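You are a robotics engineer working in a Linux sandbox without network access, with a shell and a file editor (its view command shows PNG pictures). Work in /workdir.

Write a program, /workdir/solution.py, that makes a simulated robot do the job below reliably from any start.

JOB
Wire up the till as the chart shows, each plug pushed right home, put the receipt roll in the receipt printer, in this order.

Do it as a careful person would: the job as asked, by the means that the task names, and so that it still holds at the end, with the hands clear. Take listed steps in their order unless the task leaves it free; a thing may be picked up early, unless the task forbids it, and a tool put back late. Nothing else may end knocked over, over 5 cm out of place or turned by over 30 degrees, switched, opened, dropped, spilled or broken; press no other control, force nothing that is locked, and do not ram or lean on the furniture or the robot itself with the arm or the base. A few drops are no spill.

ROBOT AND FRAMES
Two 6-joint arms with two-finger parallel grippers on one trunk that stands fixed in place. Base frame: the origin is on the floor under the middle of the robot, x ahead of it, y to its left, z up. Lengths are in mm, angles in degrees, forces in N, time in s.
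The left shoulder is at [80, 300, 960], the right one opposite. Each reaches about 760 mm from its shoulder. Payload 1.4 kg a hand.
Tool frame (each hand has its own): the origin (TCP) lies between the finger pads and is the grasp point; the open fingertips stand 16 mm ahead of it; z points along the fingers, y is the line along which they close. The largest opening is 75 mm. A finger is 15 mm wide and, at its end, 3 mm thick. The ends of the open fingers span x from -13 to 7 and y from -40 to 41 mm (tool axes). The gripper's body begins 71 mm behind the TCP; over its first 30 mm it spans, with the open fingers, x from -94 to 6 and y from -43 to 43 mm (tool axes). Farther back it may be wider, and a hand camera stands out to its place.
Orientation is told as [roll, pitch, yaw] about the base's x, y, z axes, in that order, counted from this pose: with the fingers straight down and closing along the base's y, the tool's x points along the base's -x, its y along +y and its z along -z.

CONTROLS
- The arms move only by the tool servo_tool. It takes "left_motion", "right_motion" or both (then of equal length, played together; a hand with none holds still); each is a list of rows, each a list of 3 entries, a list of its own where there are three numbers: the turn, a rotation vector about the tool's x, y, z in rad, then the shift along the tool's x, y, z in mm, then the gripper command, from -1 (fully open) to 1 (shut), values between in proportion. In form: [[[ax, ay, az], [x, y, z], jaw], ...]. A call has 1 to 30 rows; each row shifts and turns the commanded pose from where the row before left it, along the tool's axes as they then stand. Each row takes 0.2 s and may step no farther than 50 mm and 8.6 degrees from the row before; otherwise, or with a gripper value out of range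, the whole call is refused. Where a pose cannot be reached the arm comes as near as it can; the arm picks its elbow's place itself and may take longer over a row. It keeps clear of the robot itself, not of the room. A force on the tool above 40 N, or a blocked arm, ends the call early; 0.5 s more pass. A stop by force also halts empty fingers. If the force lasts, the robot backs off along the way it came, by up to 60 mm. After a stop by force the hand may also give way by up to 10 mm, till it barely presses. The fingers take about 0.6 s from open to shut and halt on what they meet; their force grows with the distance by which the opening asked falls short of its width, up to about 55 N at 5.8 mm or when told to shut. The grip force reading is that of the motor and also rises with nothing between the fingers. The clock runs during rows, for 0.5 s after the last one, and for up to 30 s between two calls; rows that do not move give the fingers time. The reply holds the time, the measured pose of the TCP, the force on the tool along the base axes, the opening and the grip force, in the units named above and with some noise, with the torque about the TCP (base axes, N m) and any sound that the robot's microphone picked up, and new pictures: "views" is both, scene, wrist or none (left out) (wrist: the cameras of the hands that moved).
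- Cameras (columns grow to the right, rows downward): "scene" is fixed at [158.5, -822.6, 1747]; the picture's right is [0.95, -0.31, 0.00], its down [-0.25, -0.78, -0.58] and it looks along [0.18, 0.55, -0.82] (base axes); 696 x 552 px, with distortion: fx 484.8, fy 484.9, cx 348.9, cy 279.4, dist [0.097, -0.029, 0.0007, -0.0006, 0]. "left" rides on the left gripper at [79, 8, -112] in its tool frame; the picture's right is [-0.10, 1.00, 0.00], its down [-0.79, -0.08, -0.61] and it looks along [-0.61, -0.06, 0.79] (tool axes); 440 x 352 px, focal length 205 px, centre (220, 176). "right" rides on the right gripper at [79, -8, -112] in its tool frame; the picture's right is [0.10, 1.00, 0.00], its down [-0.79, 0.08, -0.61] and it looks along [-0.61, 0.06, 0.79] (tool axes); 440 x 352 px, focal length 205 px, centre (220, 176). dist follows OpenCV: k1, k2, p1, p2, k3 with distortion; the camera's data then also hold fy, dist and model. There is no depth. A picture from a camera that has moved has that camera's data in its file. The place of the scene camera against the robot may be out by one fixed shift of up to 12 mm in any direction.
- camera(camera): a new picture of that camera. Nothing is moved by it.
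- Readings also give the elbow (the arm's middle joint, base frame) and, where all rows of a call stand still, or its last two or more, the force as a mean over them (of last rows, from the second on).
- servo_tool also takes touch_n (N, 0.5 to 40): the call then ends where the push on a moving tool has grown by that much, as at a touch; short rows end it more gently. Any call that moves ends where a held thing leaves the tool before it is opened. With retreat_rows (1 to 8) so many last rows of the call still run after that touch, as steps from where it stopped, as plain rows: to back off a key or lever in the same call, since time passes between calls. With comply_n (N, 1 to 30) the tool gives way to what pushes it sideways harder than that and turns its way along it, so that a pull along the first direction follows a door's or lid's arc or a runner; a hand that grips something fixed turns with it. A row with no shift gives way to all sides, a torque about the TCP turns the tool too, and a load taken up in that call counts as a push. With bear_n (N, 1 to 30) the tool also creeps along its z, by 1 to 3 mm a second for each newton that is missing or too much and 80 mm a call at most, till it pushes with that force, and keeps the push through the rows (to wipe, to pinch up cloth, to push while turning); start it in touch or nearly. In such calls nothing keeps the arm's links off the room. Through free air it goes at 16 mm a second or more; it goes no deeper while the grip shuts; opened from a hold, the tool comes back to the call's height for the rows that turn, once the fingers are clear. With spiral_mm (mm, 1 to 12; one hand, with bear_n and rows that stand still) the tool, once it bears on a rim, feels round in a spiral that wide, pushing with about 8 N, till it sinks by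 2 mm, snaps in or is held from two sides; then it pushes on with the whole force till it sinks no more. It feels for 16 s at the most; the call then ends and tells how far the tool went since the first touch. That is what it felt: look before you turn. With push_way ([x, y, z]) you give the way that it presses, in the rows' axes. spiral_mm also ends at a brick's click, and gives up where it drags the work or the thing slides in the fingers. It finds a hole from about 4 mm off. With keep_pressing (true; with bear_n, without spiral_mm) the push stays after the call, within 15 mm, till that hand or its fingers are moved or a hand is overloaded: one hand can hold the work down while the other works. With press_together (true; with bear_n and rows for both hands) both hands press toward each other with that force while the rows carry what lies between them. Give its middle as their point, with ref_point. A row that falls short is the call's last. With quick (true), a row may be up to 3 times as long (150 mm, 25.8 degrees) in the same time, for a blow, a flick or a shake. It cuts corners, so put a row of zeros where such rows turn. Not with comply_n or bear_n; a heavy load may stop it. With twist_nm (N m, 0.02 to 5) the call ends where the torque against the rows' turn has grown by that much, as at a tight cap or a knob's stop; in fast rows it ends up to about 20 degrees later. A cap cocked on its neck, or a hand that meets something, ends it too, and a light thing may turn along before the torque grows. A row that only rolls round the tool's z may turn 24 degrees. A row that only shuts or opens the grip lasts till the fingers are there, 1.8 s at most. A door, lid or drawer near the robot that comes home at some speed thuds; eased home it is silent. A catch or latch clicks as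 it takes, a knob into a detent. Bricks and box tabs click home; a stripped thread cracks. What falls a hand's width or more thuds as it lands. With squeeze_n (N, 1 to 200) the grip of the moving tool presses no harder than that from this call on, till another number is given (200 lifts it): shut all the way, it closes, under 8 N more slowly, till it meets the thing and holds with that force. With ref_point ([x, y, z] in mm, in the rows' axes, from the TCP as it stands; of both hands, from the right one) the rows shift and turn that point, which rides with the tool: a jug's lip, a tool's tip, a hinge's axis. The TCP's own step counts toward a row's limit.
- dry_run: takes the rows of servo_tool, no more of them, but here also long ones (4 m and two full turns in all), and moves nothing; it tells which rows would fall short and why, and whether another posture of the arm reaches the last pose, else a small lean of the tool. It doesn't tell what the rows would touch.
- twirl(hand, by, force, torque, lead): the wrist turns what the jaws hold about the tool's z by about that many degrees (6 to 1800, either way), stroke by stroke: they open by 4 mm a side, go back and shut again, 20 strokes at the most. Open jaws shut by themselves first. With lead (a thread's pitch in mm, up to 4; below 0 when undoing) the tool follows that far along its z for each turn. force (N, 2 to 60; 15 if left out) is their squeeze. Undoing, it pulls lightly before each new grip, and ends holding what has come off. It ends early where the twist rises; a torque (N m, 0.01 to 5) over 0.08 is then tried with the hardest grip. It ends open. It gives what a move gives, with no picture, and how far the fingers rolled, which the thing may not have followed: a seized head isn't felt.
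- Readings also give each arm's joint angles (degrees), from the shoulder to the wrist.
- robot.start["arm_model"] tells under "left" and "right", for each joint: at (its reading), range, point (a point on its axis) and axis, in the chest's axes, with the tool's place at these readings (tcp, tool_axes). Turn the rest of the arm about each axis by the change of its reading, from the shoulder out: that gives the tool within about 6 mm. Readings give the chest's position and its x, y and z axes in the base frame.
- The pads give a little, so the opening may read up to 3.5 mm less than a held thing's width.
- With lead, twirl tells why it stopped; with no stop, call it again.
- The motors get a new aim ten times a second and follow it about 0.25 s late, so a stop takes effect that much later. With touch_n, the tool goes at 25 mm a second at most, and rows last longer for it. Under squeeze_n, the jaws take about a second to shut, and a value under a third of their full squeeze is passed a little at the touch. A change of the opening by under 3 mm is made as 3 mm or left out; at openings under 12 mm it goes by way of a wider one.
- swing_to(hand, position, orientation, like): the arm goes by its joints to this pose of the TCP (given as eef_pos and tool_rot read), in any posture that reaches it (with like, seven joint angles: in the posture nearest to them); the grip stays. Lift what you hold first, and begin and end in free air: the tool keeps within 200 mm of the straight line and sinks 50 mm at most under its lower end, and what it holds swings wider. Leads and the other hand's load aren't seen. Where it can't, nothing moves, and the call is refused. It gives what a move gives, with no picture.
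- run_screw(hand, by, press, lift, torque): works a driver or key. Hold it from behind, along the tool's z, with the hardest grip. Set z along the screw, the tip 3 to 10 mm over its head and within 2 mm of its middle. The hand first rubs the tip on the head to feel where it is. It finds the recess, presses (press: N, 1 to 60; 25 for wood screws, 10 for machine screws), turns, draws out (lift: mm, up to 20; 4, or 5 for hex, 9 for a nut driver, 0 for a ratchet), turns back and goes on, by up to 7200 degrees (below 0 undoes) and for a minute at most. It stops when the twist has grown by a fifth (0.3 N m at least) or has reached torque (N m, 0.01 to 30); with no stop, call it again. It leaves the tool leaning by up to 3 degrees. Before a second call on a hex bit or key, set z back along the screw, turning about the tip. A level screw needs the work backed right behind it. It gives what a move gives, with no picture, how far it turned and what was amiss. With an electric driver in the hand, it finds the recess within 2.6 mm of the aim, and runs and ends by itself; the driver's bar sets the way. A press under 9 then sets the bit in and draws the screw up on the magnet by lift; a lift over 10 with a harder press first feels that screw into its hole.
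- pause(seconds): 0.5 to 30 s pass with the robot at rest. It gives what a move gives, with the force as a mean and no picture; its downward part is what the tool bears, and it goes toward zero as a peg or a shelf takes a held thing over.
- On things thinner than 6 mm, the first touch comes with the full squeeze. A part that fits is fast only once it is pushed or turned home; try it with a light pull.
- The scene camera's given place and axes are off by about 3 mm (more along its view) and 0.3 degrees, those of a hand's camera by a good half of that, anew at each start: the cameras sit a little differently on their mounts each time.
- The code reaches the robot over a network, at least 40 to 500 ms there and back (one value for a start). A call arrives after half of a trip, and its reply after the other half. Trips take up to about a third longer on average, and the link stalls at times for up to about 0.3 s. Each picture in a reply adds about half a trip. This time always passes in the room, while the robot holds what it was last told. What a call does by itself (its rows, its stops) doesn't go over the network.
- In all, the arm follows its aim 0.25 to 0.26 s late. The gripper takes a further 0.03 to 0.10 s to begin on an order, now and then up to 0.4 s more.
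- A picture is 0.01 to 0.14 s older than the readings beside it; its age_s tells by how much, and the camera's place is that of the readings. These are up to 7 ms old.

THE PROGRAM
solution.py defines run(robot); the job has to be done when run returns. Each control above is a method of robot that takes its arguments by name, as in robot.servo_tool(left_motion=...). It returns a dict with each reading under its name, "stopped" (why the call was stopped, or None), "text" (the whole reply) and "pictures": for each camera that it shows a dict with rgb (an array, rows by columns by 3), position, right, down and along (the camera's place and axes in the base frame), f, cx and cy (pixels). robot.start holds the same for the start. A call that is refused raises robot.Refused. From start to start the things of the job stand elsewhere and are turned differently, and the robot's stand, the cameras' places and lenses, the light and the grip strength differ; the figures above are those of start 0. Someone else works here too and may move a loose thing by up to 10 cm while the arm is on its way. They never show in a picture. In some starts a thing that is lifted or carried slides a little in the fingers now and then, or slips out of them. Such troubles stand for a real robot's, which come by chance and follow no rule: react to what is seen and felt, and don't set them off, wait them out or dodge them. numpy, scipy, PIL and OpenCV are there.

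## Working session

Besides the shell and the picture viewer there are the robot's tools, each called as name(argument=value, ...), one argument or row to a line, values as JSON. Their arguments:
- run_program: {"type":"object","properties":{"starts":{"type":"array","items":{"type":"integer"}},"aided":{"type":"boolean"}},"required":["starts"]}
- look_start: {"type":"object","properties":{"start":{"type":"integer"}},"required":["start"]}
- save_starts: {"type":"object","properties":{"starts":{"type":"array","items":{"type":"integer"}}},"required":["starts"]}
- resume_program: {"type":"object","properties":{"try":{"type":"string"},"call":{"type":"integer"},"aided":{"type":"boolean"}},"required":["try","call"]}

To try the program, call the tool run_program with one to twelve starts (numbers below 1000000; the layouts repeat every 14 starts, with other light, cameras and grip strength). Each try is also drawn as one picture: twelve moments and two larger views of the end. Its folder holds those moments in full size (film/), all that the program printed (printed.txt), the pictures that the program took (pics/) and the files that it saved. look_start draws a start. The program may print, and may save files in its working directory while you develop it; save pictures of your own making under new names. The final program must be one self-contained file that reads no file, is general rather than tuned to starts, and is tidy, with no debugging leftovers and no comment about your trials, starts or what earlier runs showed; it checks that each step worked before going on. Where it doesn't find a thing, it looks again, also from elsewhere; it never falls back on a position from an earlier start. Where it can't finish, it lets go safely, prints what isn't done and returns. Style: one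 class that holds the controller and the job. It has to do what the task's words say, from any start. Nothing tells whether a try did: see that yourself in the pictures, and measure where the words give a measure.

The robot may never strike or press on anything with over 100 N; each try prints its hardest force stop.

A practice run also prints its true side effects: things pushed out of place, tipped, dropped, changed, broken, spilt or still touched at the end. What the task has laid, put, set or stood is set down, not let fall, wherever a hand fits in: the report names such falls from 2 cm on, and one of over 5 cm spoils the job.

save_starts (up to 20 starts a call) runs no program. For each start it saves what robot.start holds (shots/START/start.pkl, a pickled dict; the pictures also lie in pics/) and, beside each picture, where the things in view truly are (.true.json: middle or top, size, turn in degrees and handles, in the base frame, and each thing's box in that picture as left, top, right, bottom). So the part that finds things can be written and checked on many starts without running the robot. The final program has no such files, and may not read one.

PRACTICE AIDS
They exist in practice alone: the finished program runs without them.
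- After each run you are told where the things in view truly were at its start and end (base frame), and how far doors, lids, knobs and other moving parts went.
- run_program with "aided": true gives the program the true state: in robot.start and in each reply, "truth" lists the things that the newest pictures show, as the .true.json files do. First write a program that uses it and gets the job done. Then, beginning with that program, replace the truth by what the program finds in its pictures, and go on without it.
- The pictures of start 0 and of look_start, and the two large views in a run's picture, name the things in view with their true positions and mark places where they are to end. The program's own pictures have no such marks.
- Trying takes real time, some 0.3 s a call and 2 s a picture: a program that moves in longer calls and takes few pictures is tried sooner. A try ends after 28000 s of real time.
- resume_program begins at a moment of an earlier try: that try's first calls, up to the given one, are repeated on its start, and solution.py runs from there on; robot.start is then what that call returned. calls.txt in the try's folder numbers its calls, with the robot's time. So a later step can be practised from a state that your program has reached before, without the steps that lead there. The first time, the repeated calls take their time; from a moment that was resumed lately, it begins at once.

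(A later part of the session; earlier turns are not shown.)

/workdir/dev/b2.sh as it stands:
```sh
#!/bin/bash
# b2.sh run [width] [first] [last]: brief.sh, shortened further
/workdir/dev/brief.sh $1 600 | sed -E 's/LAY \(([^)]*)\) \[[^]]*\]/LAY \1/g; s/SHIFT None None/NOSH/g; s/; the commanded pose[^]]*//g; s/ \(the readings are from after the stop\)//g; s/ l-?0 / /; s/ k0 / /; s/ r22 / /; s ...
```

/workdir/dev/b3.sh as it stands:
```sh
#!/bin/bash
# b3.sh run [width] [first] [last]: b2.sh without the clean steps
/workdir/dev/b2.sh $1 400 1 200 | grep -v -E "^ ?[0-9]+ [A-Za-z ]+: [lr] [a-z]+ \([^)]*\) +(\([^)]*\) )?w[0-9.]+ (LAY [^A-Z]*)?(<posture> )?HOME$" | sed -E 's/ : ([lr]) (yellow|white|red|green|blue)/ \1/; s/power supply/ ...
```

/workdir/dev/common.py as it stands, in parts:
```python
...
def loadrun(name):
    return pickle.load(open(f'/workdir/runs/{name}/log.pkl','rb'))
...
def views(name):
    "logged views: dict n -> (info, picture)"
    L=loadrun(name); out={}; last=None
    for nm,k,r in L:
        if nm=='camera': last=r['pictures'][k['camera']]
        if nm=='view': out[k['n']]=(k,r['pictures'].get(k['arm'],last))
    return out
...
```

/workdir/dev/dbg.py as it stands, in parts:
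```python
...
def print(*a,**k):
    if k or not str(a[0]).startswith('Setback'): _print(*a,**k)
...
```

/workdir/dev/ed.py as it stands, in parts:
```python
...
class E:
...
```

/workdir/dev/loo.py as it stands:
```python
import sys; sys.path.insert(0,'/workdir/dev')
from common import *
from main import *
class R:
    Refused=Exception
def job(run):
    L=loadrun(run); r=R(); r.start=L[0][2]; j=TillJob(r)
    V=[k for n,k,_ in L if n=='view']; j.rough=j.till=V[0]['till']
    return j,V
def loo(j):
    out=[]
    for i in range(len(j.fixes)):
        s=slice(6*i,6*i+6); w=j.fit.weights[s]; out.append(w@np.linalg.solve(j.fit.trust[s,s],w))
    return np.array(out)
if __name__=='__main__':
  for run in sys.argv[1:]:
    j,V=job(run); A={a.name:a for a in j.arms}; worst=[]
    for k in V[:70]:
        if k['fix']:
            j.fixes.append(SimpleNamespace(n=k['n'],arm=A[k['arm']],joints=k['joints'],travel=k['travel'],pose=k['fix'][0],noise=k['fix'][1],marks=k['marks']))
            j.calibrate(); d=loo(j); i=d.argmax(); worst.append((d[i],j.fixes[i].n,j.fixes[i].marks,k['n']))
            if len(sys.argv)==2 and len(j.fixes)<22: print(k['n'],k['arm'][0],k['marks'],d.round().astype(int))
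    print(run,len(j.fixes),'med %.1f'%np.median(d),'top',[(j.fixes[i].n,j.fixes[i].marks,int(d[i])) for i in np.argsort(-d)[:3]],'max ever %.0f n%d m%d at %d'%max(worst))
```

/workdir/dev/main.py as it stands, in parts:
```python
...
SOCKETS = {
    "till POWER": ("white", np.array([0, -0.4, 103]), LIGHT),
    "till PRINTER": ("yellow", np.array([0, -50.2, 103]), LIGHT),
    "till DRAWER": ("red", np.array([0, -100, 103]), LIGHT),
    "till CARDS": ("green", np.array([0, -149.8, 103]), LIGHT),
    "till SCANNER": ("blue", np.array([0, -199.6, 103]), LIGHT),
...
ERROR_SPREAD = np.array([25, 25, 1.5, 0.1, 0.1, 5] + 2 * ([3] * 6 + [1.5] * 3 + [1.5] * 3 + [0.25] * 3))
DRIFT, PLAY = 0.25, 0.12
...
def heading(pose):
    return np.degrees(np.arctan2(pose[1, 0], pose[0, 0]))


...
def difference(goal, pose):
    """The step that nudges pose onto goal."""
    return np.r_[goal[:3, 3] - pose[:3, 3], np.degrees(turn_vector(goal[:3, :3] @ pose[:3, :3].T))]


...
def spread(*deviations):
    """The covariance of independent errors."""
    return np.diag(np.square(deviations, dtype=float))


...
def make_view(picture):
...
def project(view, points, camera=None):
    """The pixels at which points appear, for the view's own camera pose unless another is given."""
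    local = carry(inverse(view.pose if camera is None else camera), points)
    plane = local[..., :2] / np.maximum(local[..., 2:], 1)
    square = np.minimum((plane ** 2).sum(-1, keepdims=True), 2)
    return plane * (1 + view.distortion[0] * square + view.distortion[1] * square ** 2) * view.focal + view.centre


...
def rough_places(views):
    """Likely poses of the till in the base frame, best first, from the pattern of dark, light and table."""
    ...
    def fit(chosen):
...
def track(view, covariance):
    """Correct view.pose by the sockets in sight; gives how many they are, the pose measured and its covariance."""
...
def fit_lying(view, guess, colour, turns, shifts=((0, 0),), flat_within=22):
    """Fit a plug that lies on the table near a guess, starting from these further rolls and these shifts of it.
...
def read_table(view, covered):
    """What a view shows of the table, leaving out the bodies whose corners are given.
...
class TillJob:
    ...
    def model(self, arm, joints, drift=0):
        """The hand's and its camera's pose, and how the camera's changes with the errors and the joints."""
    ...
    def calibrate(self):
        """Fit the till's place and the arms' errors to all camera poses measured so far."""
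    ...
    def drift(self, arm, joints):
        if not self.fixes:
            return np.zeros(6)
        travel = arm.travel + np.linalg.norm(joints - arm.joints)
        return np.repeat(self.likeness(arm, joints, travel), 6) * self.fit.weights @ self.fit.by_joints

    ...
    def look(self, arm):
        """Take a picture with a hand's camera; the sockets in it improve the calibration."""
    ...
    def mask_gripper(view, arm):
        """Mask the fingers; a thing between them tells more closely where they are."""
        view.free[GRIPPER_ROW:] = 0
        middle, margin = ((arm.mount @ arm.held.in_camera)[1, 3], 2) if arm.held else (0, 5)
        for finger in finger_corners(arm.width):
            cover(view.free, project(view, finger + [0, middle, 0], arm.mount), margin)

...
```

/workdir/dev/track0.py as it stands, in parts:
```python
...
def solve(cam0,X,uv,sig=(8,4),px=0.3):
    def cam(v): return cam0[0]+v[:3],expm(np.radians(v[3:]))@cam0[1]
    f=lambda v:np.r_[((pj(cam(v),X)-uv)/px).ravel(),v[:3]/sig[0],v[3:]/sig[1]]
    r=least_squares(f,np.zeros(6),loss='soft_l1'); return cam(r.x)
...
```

```bash
cd /workdir/dev && cat > tr2.py <<'EOF'
from loo import *
import main
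np.set_printoptions(precision=1)
run=sys.argv[1]; j,V=job(run); A={a.name:a for a in j.arms}; P=views(run)
# true-ish pose from later fixes
F=[SimpleNamespace(n=k['n'],arm=A[k['arm']],joints=k['joints'],travel=k['travel'],pose=k['fix'][0],noise=k['fix'][1],marks=k['marks']) for k in V if k['fix']][:100]
j.fixes=list(F); [j.calibrate() for _ in range(3)]
while loo(j).max()>25: j.fixes.pop(loo(j).argmax()); j.calibrate()
j0,_=job(run); j0.rough=j0.till=j0.robot and __import__('main').rough_places([make_view(j0.robot.start['pictures'][n]) for n in ('left','right','scene')])[0]
k,p=P[2]; arm=j0.arms[0]; arm.joints=k['joints']; arm.width=k['width']
good=j.model(A['left'],k['joints'],j.drift(A['left'],k['joints']))[1]
v=make_view(p); _,v.pose,be,bj=j0.model(arm,arm.joints); j0.mask_gripper(v,arm)
cov=(be*ERROR_SPREAD**2)@be.T+(DRIFT**2+PLAY**2)*bj@bj.T+spread(.3,.3,.3,.1,.1,.1)
print('dev',np.sqrt(np.diag(cov)),'prior-good',difference(v.pose,good))
old=main.pose_from_spots
def pfs(view,spots,prior,trust):
    r=old(view,spots,prior,trust)
    print({n:(np.round(px-project(view,SOCKETS[n][1],good)).astype(int).tolist()) for n,px in spots.items()},'\n ->',r[1],difference(r[0],good)); return r
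main.pose_from_spots=pfs
m,pose,noise=main.track(v,cov); print(m,difference(pose,good),np.sqrt(np.diag(noise)))
EOF
OMP_NUM_THREADS=1 python tr2.py 057_start345; OMP_NUM_THREADS=1 python tr2.py 051_start289;  OMP_NUM_THREADS=1 python tr2.py 057_start373
```

```text
dev [39.1 66.6 16.5  3.4  5.1  6.5] prior-good [-455.8  348.6    1.6   -2.1   -5.5   73.6]
dev [41.5 69.2 16.4  3.4  5.1  6.5] prior-good [-489.9  388.     3.4   -2.3   -5.7   73.4]
dev [30.7 38.1 16.5  4.9  3.7  6.5] prior-good [-34.6 -33.4   4.4  -5.1  -2.4  -4.4]
{'till POWER': [0, 2], 'power supply': [0, 1], 'receipt printer': [0, 1], 'cash drawer': [-2, 3], 'scanner': [134, -1]} 
 -> 4 [-0.3 -0.3 -7.1  0.4 -0.7  0.2]
{'till POWER': [-1, 1], 'till SCANNER': [-2, 2], 'power supply': [0, 1], 'receipt printer': [-1, 1], 'cash drawer': [-1, 1]} 
 -> 5 [-1.9 -0.4 -6.2  0.2 -1.   0.3]
7 [ 1.1  0.3 -1.   0.1  0.3  0.1] [0.6 0.3 0.6 0.  0.2 0. ]Traceback (most recent call last):
  File "/workdir/dev/tr2.py", line 20, in <module>
    m,pose,noise=main.track(v,cov); print(m,difference(pose,good),np.sqrt(np.diag(noise)))
                                            ~~~~~~~~~~^^^^^^^^^^^
  File "/workdir/dev/main.py", line 130, in difference
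    return np.r_[goal[:3, 3] - pose[:3, 3], np.degrees(turn_vector(goal[:3, :3] @ pose[:3, :3].T))]
                 ~~~~^^^^^^^
TypeError: 'NoneType' object is not subscriptable
Traceback (most recent call last):
  File "/workdir/dev/tr2.py", line 20, in <module>
    m,pose,noise=main.track(v,cov); print(m,difference(pose,good),np.sqrt(np.diag(noise)))
                                            ~~~~~~~~~~^^^^^^^^^^^
  File "/workdir/dev/main.py", line 130, in difference
    return np.r_[goal[:3, 3] - pose[:3, 3], np.degrees(turn_vector(goal[:3, :3] @ pose[:3, :3].T))]
                 ~~~~^^^^^^^
TypeError: 'NoneType' object is not subscriptable
```

```bash
cd /workdir/dev && python - <<'EOF'
s=open('tr2.py').read()
old=[l for l in s.split('\n') if l.startswith('j0,_=job')][0]
s=s.replace(old,"""j0,_=job(run); vs=[make_view(j0.robot.start['pictures'][n]) for n in ('left','right','scene')]
for a,b in zip(vs,j0.arms): j0.mask_gripper(a,b)
pl=main.rough_places(vs); print([difference(x,j.till) for x in pl[:2]]); j0.rough=j0.till=pl[0]""")
open('tr2.py','w').write(s)
EOF
OMP_NUM_THREADS=1 python tr2.py 057_start345; OMP_NUM_THREADS=1 python tr2.py 051_start289
```

```text
[array([45.7, -0.4, -2.4,  0. , -0.1, -3.8]), array([ -79.3, -650.4,   -2.4,   -0. ,   -0.1,  -78.8])]
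dev [30.2 36.8 16.5  4.7  4.   6.5] prior-good [-24.6   3.5   1.6  -4.7  -2.9  -0.4]
{'till POWER': [0, 1], 'till SCANNER': [-1, 1], 'power supply': [0, 1], 'receipt printer': [0, 1], 'cash drawer': [0, 1], 'scanner': [84, -6]} 
 -> 4 [-1.6  1.1 -5.1 -0.1 -0.7  0. ]
{'till POWER': [0, 1], 'till SCANNER': [-2, 1], 'power supply': [-1, 1], 'receipt printer': [0, 1], 'cash drawer': [-1, 1]} 
 -> 3 [-19.9   3.2  -5.2  -0.9  -2.8  -1.1]
5 [-16.5   3.2  -2.7  -0.7  -2.   -1.1] [1.3 0.6 1.5 0.1 0.4 0.1]
[array([46.8, -7.5, -2.9, -0.1, -0.1, -4. ]), array([-128.2, -617.5,   -2.9,   -0.2,   -0. ,  -78. ])]
dev [30.  36.9 16.4  4.7  4.   6.5] prior-good [-26.5   6.7   3.4  -4.9  -2.9  -0.5]
{'till POWER': [-1, 2], 'till SCANNER': [-2, 2], 'power supply': [-1, 2], 'receipt printer': [-1, 2], 'cash drawer': [-1, 2], 'scanner': [85, -6]} 
 -> 4 [-2.2  2.2 -5.2 -0.1 -0.7  0. ]
{'till POWER': [-1, 1], 'till SCANNER': [-2, 2], 'power supply': [-2, 2], 'receipt printer': [-2, 1], 'cash drawer': [-1, 2]} 
 -> 3 [-19.4   4.2  -5.4  -0.8  -2.7  -1. ]
4 [-9.8  1.9 -4.1 -0.3 -1.4 -0.4] [1.5 0.7 1.6 0.1 0.4 0.1]
```

```bash
cd /workdir && for s in 359 373 387 308; do echo $s; grep -E "  out |firm" runs/057_start$s/dbg.txt | awk '{$1="";$2=""; printf "%s;", $0} END {print ""}' | cut -c1-900; done; for s in 359 373 387; do dev/b3.sh 057_start$s 190; done
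```

```text
359
  till POWER 5.04 0.87;  till POWER 5.13 0.84;  till POWER 3.98 0.67;  power supply 0.43 1.00;  receipt printer 0.25 1.00;  till POWER 0.54 0.95;  till PRINTER 0.04 1.00;  till DRAWER 0.02 1.00;  till CARDS 0.28 1.00;  cash drawer 0.16 0.90;  till SCANNER 0.10 1.00;  card reader 0.05 1.00;  scanner 0.18 0.94;
373
  power supply 0.09 1.00;  receipt printer 0.47 1.00;  till POWER 0.09 0.90;  till PRINTER 0.09 1.00;  till DRAWER 0.06 1.00;  till CARDS 0.14 1.00;  cash drawer 0.01 0.91;  till SCANNER 0.17 1.00;  card reader 0.06 1.00;  scanner 0.42 0.91;
387
  power supply 0.18 1.00;  receipt printer 0.32 1.00;  till POWER 2.02 0.97;  till POWER 0.07 0.87;  till PRINTER 0.04 1.00;  till DRAWER 0.14 1.00;  till CARDS 0.20 1.00;  cash drawer 0.54 0.90;  till SCANNER 0.52 0.95;  card reader 0.42 1.00;  scanner 0.59 0.94;
308
  power supply 0.23 1.00;  receipt printer 1.10 1.00;  receipt printer 1.10 1.00;  receipt printer 1.03 0.95;  till POWER 0.40 0.82;  till PRINTER 0.16 1.00;  till DRAWER 0.12 1.00;  till CARDS 0.18 1.00;  cash drawer 0.45 1.00;  till SCANNER 0.22 1.00;  card reader 0.42 1.00;  scanner 0.32 0.93;  firm_up receipt printer 1.03;  power supply 0.24 1.00;  receipt printer 0.92 1.00;  receipt printer 0.61 0.93;  till POWER 0.76 0.82;  till PRINTER 0.14 1.00;  till DRAWER 0.21 1.00;  till CARDS 0.17 1.00;  cash drawer 0.47 1.00;  till SCANNER 0.12 1.00;  card reader 0.18 1.00;  scanner 0.79 0.93;
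 48 POWER l (-142 -19/-73) (t43 k-12 s-3) SB lies tipped
 50 POWER l (-145 -27/-76)R-21P7 (t43 l-12 k-12 s-3) w11.9 76 STUCK M !! reseat out 5.04 0.87 out 5.13 0.84 out 3.98 0.67
 178 DRAWER l (-87 -412/-58)  w15.1 HOME SH(-195 -404/-100)
 202 scanner l (-178 -524/-100) (t50 r14 s-45) w1.7
 267 scanner l (-16 -305 40/0) (t55 l-30 s-3) w18.8 <pop'> HOME
 366 roll (-42 332 32/-0) w56.8 385 BAY ok 0.81
 386 END 1039.50 real 776 cpu 91 {'POWER': 1, 'scanner': 1}
 153 DRAWER l (-114 -400/-51) (t43 r12 s-3) SB missed SH(-195 -397/-92)
 165 DRAWER l (-116 -397/-62) (t35 s0 u7.7) w14.9
 181 DRAWER l (-188 -399/-91) (t43 k-12 r12 s-10) w14.9 HOME SH(-178 -373/-100)
 209 scanner l (-178 -523/-100) (t50 r14 s-45) w1.3
 275 scanner l (-16 -305 40/0) (t55 l-30 s-3) w18.8 <pop'> HOME
 376 roll (-38 340 33/0) SB the roll is not where it was
 379 roll (-47 326 32/-0) w56.8 397 BAY ok 0.93
 398 END 1191.80 real 825 cpu 96 {'DRAWER': 2, 'scanner': 1, 'roll': 1}
 46 POWER l (-139 -15/-69) (t35 k-12 s-7) < 40 N> w12.2 HOME
 161 DRAWER l (-44 -408/-53)  SB lies tipped NOSH
 163 DRAWER l (-16 -160 40/0) (t48.5 s-10) w15.0 <pop'> LAY -110 -374/-70 HOME SH(-97 -362/-79)
 195 DRAWER l (-122 -392/-79) (t35 r12 s0 u7.7) SB otherface SH(-195 -395/-112) 145.00
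 207 DRAWER r (-122 -395/-82)R90 (t0 l34 k-20 r12 s0) SB a finger landed on SH(-99 -368/-68)
 229 DRAWER l (-124 -398/-68) (t35 s0 u7.7) SB otherface NOSH
 242 DRAWER l (-16 -160 40/0) (t48.5 s-7) w15.0 <pop'> LAY -185 -323/-70 HOME SH(-195 -311/-93)
 274 drawer l (-152 -281/-63) (t20 s0 u7.7) SB lies tipped SH(-195 -313/-97)
 276 drawer l (-156 -283/-67)R19 (t20 l18 s0 u7.7) w14.8
 291 drawer l (-193 -315/-95) (t48.5 s-3) w15.0 HOME SH(-127 -372/-98)
 322 scanner l (-177 -522/-98) (t50 r14 s-45) w1.7
 398 scanner l (-16 -305 40/0) (t55 l-30 s-3) w18.6 <pop'> HOME
 457 cr l (-135 -338/-55)  w16.0 HOME out 2.02 0.97
 506 roll (-46 327 31/-1) w56.8 525 BAY ok 0.68
 526 END 1460.20 real 1022 cpu 127 {'drawer': 2, 'DRAWER': 6, 'red': 2, 'scanner': 1}
```

```bash
cd /workdir && python - <<'EOF'
import sys; sys.path.insert(0,'/workdir/dev')
from ed import *
with E('src/c_marks.py') as e:
    e.r('''    pairs = [[i, j] for i in range(len(places)) for j in range(max(0, i - 2), i + 1)]
    agreeing = min(map(fit, pairs), key=lambda result: result[0])[2]
    return (fit(agreeing)[1] if len(agreeing) else prior), len(agreeing)''',
'''    every = list(range(len(places)))
    pairs = [[i, j] for i in every for j in every[max(0, i - 2):i + 1]]
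    all_but_one = [every[:i] + every[i + 1:] for i in every if len(every) > 3]
    agreeing = min(map(fit, pairs + all_but_one + [every]), key=lambda result: result[0])[2]
    return (fit(agreeing)[1] if len(agreeing) else prior), len(agreeing)''')
with E('src/e_core.py') as e:
    e.r('''        """Fit the till's place and the arms' errors to all camera poses measured so far."""''',
        '''        """Fit the till's place and the arms' errors to the camera poses measured so far.

        An earlier one that all the others contradict was a false match, and is dropped."""''')
    e.r('''        self.fit = SimpleNamespace(by_errors=by_errors, by_joints=by_joints, trust=trust, weights=weights)
''','''        self.fit = SimpleNamespace(by_errors=by_errors, by_joints=by_joints, trust=trust, weights=weights)
        discords = [weights[i:i + 6] @ np.linalg.solve(trust[i:i + 6, i:i + 6], weights[i:i + 6])
                    for i in range(0, len(weights), 6)]
        if max(discords) > max(DISCORD, discords[-1]) and len(discords) > 2:
            del self.fixes[np.argmax(discords)]
            self.calibrate()
''')
    e.r('''STILL = 4 ''','''DISCORD = 70  # the squared miss, in standard deviations, from which a measured camera pose is taken to be false
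STILL = 4 ''')
EOF
./build.sh none.py; grep -n "main.py" build.sh; cd dev;  OMP_NUM_THREADS=1 python tr2.py 057_start345; OMP_NUM_THREADS=1 python tr2.py 051_start289; grep -n "pose_from_spots" ../src/*.py
```

```text
2:# build.sh [extra dev file]: src/*.py -> dev/main.py ; solution.py = main + dbg + extra ; "final" = main only
3:cd /workdir; cat src/*.py > dev/main.py
4:if [ "$1" = final ]; then cp dev/main.py solution.py; else cat dev/main.py dev/dbg.py dev/$1 > solution.py; fi
[array([45.7, -0.4, -2.4,  0. , -0.1, -3.8]), array([ -79.3, -650.4,   -2.4,   -0. ,   -0.1,  -78.8])]
dev [30.2 36.8 16.5  4.7  4.   6.5] prior-good [-24.6   3.5   1.6  -4.7  -2.9  -0.4]
{'till POWER': [0, 1], 'till SCANNER': [-1, 1], 'power supply': [0, 1], 'receipt printer': [0, 1], 'cash drawer': [0, 1], 'scanner': [84, -6]} 
 -> 5 [-1.9 -0.7 -5.4  0.1 -0.8  0.3]
{'till POWER': [0, 1], 'till SCANNER': [-2, 1], 'power supply': [0, 1], 'receipt printer': [0, 1], 'cash drawer': [-1, 1]} 
 -> 5 [-1.7 -0.3 -5.3  0.  -0.9  0.3]
8 [ 1.5  0.1 -0.9  0.1  0.3  0.2] [0.4 0.3 0.5 0.  0.1 0. ]
[array([46.8, -7.5, -2.9, -0.1, -0.1, -4. ]), array([-128.2, -617.5,   -2.9,   -0.2,   -0. ,  -78. ])]
dev [30.  36.9 16.4  4.7  4.   6.5] prior-good [-26.5   6.7   3.4  -4.9  -2.9  -0.5]
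{'till POWER': [-1, 2], 'till SCANNER': [-2, 2], 'power supply': [-1, 2], 'receipt printer': [-1, 2], 'cash drawer': [-1, 2], 'scanner': [85, -6]} 
 -> 5 [-2.2  1.7 -5.2 -0.  -0.7  0.1]
{'till POWER': [-1, 1], 'till SCANNER': [-2, 2], 'power supply': [-1, 2], 'receipt printer': [-1, 1], 'cash drawer': [-1, 2]} 
 -> 5 [-1.5 -0.9 -5.7  0.2 -0.8  0.5]
7 [ 0.9  0.7 -1.3  0.1  0.3  0.2] [0.5 0.3 0.5 0.  0.1 0. ]
../src/c_marks.py:62:def pose_from_spots(view, spots, prior, trust):
../src/c_marks.py:134:            view.pose, _ = pose_from_spots(view, spots, prior, trust)
```

```bash
cd /workdir && python - <<'EOF'
import sys; sys.path.insert(0,'/workdir/dev')
from ed import *
with E('src/c_marks.py') as e:
    e.r('''    """The camera pose that puts most of the spotted sockets on their pixels, and how many those are."""''','''    """The camera pose that puts most of the spotted sockets on their pixels."""''')
    e.r('''    return (fit(agreeing)[1] if len(agreeing) else prior), len(agreeing)''','''    return fit(agreeing)[1] if len(agreeing) else prior''')
    e.r('view.pose, _ = pose_from_spots','view.pose = pose_from_spots')
EOF
./build.sh none.py; cd dev; cat > re345.py <<'EOF'
from loo import *
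import main
np.set_printoptions(precision=1)
run=sys.argv[1]; want=[int(a) for a in sys.argv[2].split(',')]
L=loadrun(run); j,V=job(run); A={a.name:a for a in j.arms}
vs=[make_view(j.robot.start['pictures'][n]) for n in ('left','right','scene')]
for a,b in zip(vs,j.arms): j.mask_gripper(a,b)
j.rough=j.till=main.rough_places(vs)[0]
j.drive=lambda *a,**k:None
plug=None
for nm,k,r in L:
    if nm!='view' or k['n']>max(want): continue
    a=A[k['arm']]; a.joints,a.travel,a.width=k['joints'],k['travel'],k['width']; j.reply=r
    j.plugs=[SimpleNamespace(kind=c,pose=p,socket=s) for c,p,s in k['plugs']]
    nf=len(j.fixes); v=j.look(a)
    if len(j.fixes)!=nf+bool(v.marks): print(k['n'],'dropped',nf+bool(v.marks)-len(j.fixes))
    if k['n'] in want:
        print(k['n'],'marks',k['marks'],'->',v.marks,'new-old',difference(v.pose,k['pose']))
        if plug is not None:
            f=fit_lying(v,plug,'white',(0,30,-30),((0, 0), (6, 0), (-6, 0), (0, 6), (0, -6)),16); print('   close',f.share,f.pose[:3,3],heading(f.pose))
        f=[x for c,x in read_table(v,[])[2] if c=='white']; print('   table',[(x.pose[:3,3].round().tolist(),round(heading(x.pose)),round(x.share,2)) for x in f])
        if f and k['n'] in (20,24,386,390): plug=min(f,key=lambda x:x.pose[1,3]).pose
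EOF
OMP_NUM_THREADS=1 python re345.py 057_start345 18,20,22,24,26,28,31,386,388,390,392 | cut -c1-200
```

```text
18 marks 4 -> 6 new-old [ 7.5 -8.4 -0.5  0.9  0.9  1. ]
   table [([-32.0, 250.0, 6.0], 75, np.float64(0.9)), ([-125.0, -89.0, 6.0], -98, np.float64(0.88)), ([-87.0, 75.0, 6.0], 83, np.float64(0.6)), ([-95.0, 18.0, 7.0], -101, np.float64(0.61))]
20 marks 2 -> 7 new-old [26.6 -7.1 18.1  0.8  0.3  0.9]
   table [([-127.0, -88.0, 7.0], -100, np.float64(0.98))]
22 marks 3 -> 2 new-old [-1.8 -1.6  2.4  0.5  0.2  0.5]
   close 0.711864406779661 [-126.8  -89.     6.8] -100.63382147023593
   table [([-127.0, -91.0, 6.0], -101, np.float64(0.71))]
24 marks 3 -> 4 new-old [11.7 -3.4  0.2  0.7  1.2  0.8]
   close 1.0 [-126.7  -89.     6.9] -102.12610689932258
   table [([-127.0, -89.0, 7.0], -102, np.float64(1.0)), ([-89.0, 52.0, 7.0], 85, np.float64(0.55)), ([-83.0, 104.0, 8.0], 87, np.float64(0.52)), ([-96.0, 12.0, 6.0], -103, np.float64(0.56)), ([-83.0,
26 marks 4 -> 4 new-old [-1.2 -0.8  0.6  0.1  0.2  0.4]
   close 0.7777777777777778 [-127.6  -91.9    5. ] -101.65687481359475
   table [([-129.0, -97.0, 3.0], -101, np.float64(0.82))]
28 marks 4 -> 4 new-old [-0.6 -0.2  0.4  0.1  0.1  0.2]
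   close 0.8863636363636364 [-128.1  -92.1    4.9] -101.02703076282371
   table [([-128.0, -92.0, 5.0], -101, np.float64(0.89))]
31 marks 3 -> 3 new-old [-1.2  1.4  2.4  0.4  0.4  0.2]
   close 0.5813953488372093 [-127.6  -90.8    5.6] -103.81682599273192
   table []
386 marks 2 -> 8 new-old [ 9.   2.5  5.3 -1.6 -2.4 -0.7]
   close 0.4807692307692308 [-125.8  -92.4    6.7] -75.93556912497641
   table [([-142.0, -72.0, 7.0], 133, np.float64(0.99)), ([-65.0, -245.0, 7.0], -90, np.float64(0.73)), ([-60.0, -221.0, 6.0], 62, np.float64(0.64))]
388 marks 3 -> 3 new-old [ 0.1  0.1 -0.  -0.   0.  -0. ]
   close 0.8809523809523809 [ -65.1 -243.5    7.8] -90.42718459450774
   table [([-64.0, -251.0, 5.0], -89, np.float64(0.84))]
390 marks 3 -> 8 new-old [ 8.6  2.2  5.  -1.6 -2.4 -0.8]
   close 0.8048780487804879 [ -65.  -244.9    6.9] -90.97180130728012
   table [([-142.0, -72.0, 7.0], 133, np.float64(0.99)), ([-65.0, -245.0, 7.0], -88, np.float64(0.8))]
392 marks 3 -> 3 new-old [ 0.1  0.  -0.  -0.   0.  -0. ]
   close 0.8 [ -64.9 -245.2    6.9] -90.37913609725273
   table [([-64.0, -251.0, 4.0], -89, np.float64(0.86))]
```

```bash
cd /workdir/dev && cat > regr.py <<'EOF'
from loo import *
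import main
np.set_printoptions(precision=1)
for run in sys.argv[1:]:
    L=loadrun(run); j,V=job(run); A={a.name:a for a in j.arms}
    vs=[make_view(j.robot.start['pictures'][n]) for n in ('left','right','scene')]
    for a,b in zip(vs,j.arms): j.mask_gripper(a,b)
    j.rough=j.till=main.rough_places(vs)[0]
    j.drive=lambda *a,**k:None; j.sight_held=lambda *a:None
    notes=[]; tot=[0,0]
    for nm,k,r in L:
        if nm!='view': continue
        a=A[k['arm']]; a.joints,a.travel,a.width=k['joints'],k['travel'],k['width']; j.reply=r
        j.plugs=[SimpleNamespace(kind=c,pose=p,socket=s) for c,p,s in k['plugs']]
        a.held=None
        if k['held']:
            a.held=SimpleNamespace(kind=k['held'][0],in_camera=k['held'][1],known=True,socket=None,pose=None); j.plugs.append(a.held)
        nf=len(j.fixes); v=j.look(a); tot[0]+=k['marks']; tot[1]+=v.marks
        if len(j.fixes)<min(120,nf+bool(v.marks)): notes.append('drop@%d'%k['n'])
        d=difference(v.pose,k['pose'])
        if np.abs(d[:3]).max()>2.5: notes.append('n%d m%d>%d %s'%(k['n'],k['marks'],v.marks,d[:3].round().astype(int).tolist()))
    print(run,tot,'loo %.0f'%loo(j).max(),notes[:7],flush=True)
EOF
nproc; ls ../runs | grep -E "^05[147]_" | OMP_NUM_THREADS=1 timeout 560 xargs -P 4 -n 3 python regr.py | cut -c1-220
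```

```text
2
051_start270 [303, 303] loo 9 []
051_start273 [317, 317] loo 11 []
051_start266 [331, 331] loo 10 []
051_start303 [328, 337] loo 38 ['n4 m0>8 [22, -92, -5]', 'n6 m7>7 [3, -3, 2]']
051_start267 [294, 294] loo 7 []
051_start271 [316, 316] loo 9 []
051_start317 [368, 371] loo 31 ['drop@37', 'n50 m6>6 [3, -3, 4]', 'n58 m0>0 [1, 0, 3]', 'n65 m2>3 [2, -2, 3]', 'n81 m1>3 [2, -2, 3]', 'n94 m2>2 [-1, -4, 1]', 'n97 m2>2 [-2, -3, 1]']
051_start275 [400, 402] loo 41 []
051_start269 [323, 323] loo 11 []
051_start272 [324, 324] loo 11 []
051_start331 [339, 339] loo 41 ['drop@61', 'n74 m3>1 [-1, -5, -1]']
051_start289 [400, 406] loo 35 ['n2 m4>7 [11, -1, 3]', 'n4 m5>5 [3, 0, 3]', 'n16 m0>0 [2, -6, -1]']
054_start290 [301, 301] loo 8 []
054_start293 [316, 316] loo 13 []
054_start296 [309, 309] loo 15 []
054_start299 [290, 290] loo 12 []
054_start291 [348, 348] loo 15 []
054_start294 [335, 335] loo 13 []
054_start300 [349, 349] loo 15 []
054_start297 [466, 464] loo 7 []
054_start292 [306, 306] loo 12 []
054_start295 [290, 290] loo 7 []
054_start301 [311, 311] loo 11 []
054_start298 [302, 302] loo 12 []
057_start306 [321, 321] loo 11 []
057_start302 [363, 362] loo 15 []
057_start309 [332, 332] loo 6 []
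057_start359 [373, 377] loo 38 []
057_start307 [314, 314] loo 11 []
057_start304 [339, 339] loo 11 []
057_start311 [311, 311] loo 14 []
057_start373 [337, 341] loo 40 ['n2 m8>7 [-1, -3, 1]']
057_start305 [315, 315] loo 18 []
057_start308 [447, 447] loo 11 []
057_start387 [443, 441] loo 46 ['n9 m7>7 [0, 5, -4]', 'n13 m8>8 [-1, 3, -3]', 'drop@71', 'n71 m2>2 [0, -3, 0]', 'n274 m6>6 [2, -3, 0]', 'n291 m6>6 [2, -3, 0]']
057_start345 [653, 803] loo 19 ['n2 m5>8 [18, -3, 2]', 'n4 m3>5 [9, -4, 3]', 'n6 m6>6 [2, -1, 3]', 'n16 m0>0 [3, -25, -5]', 'n18 m4>6 [8, -8, -1]', 'n20 m2>7 [27, -7, 18]', 'n24 m3>4 [12, -3, 0]']
```

```bash
cd /workdir && sed -i 's/^DISCORD = 70  # the squared miss, in standard deviations, from which a measured camera pose is taken to be false/DISCORD = 100  # the squared miss, in standard deviations, from which a measured camera pose is taken to be false/' src/e_core.py && grep -n "^DISCORD" src/e_core.py && ./build.sh none.py && awk 'length>120' src/*.py
```

```text
8:DISCORD = 100  # the squared miss, in standard deviations, from which a measured camera pose is taken to be false
```

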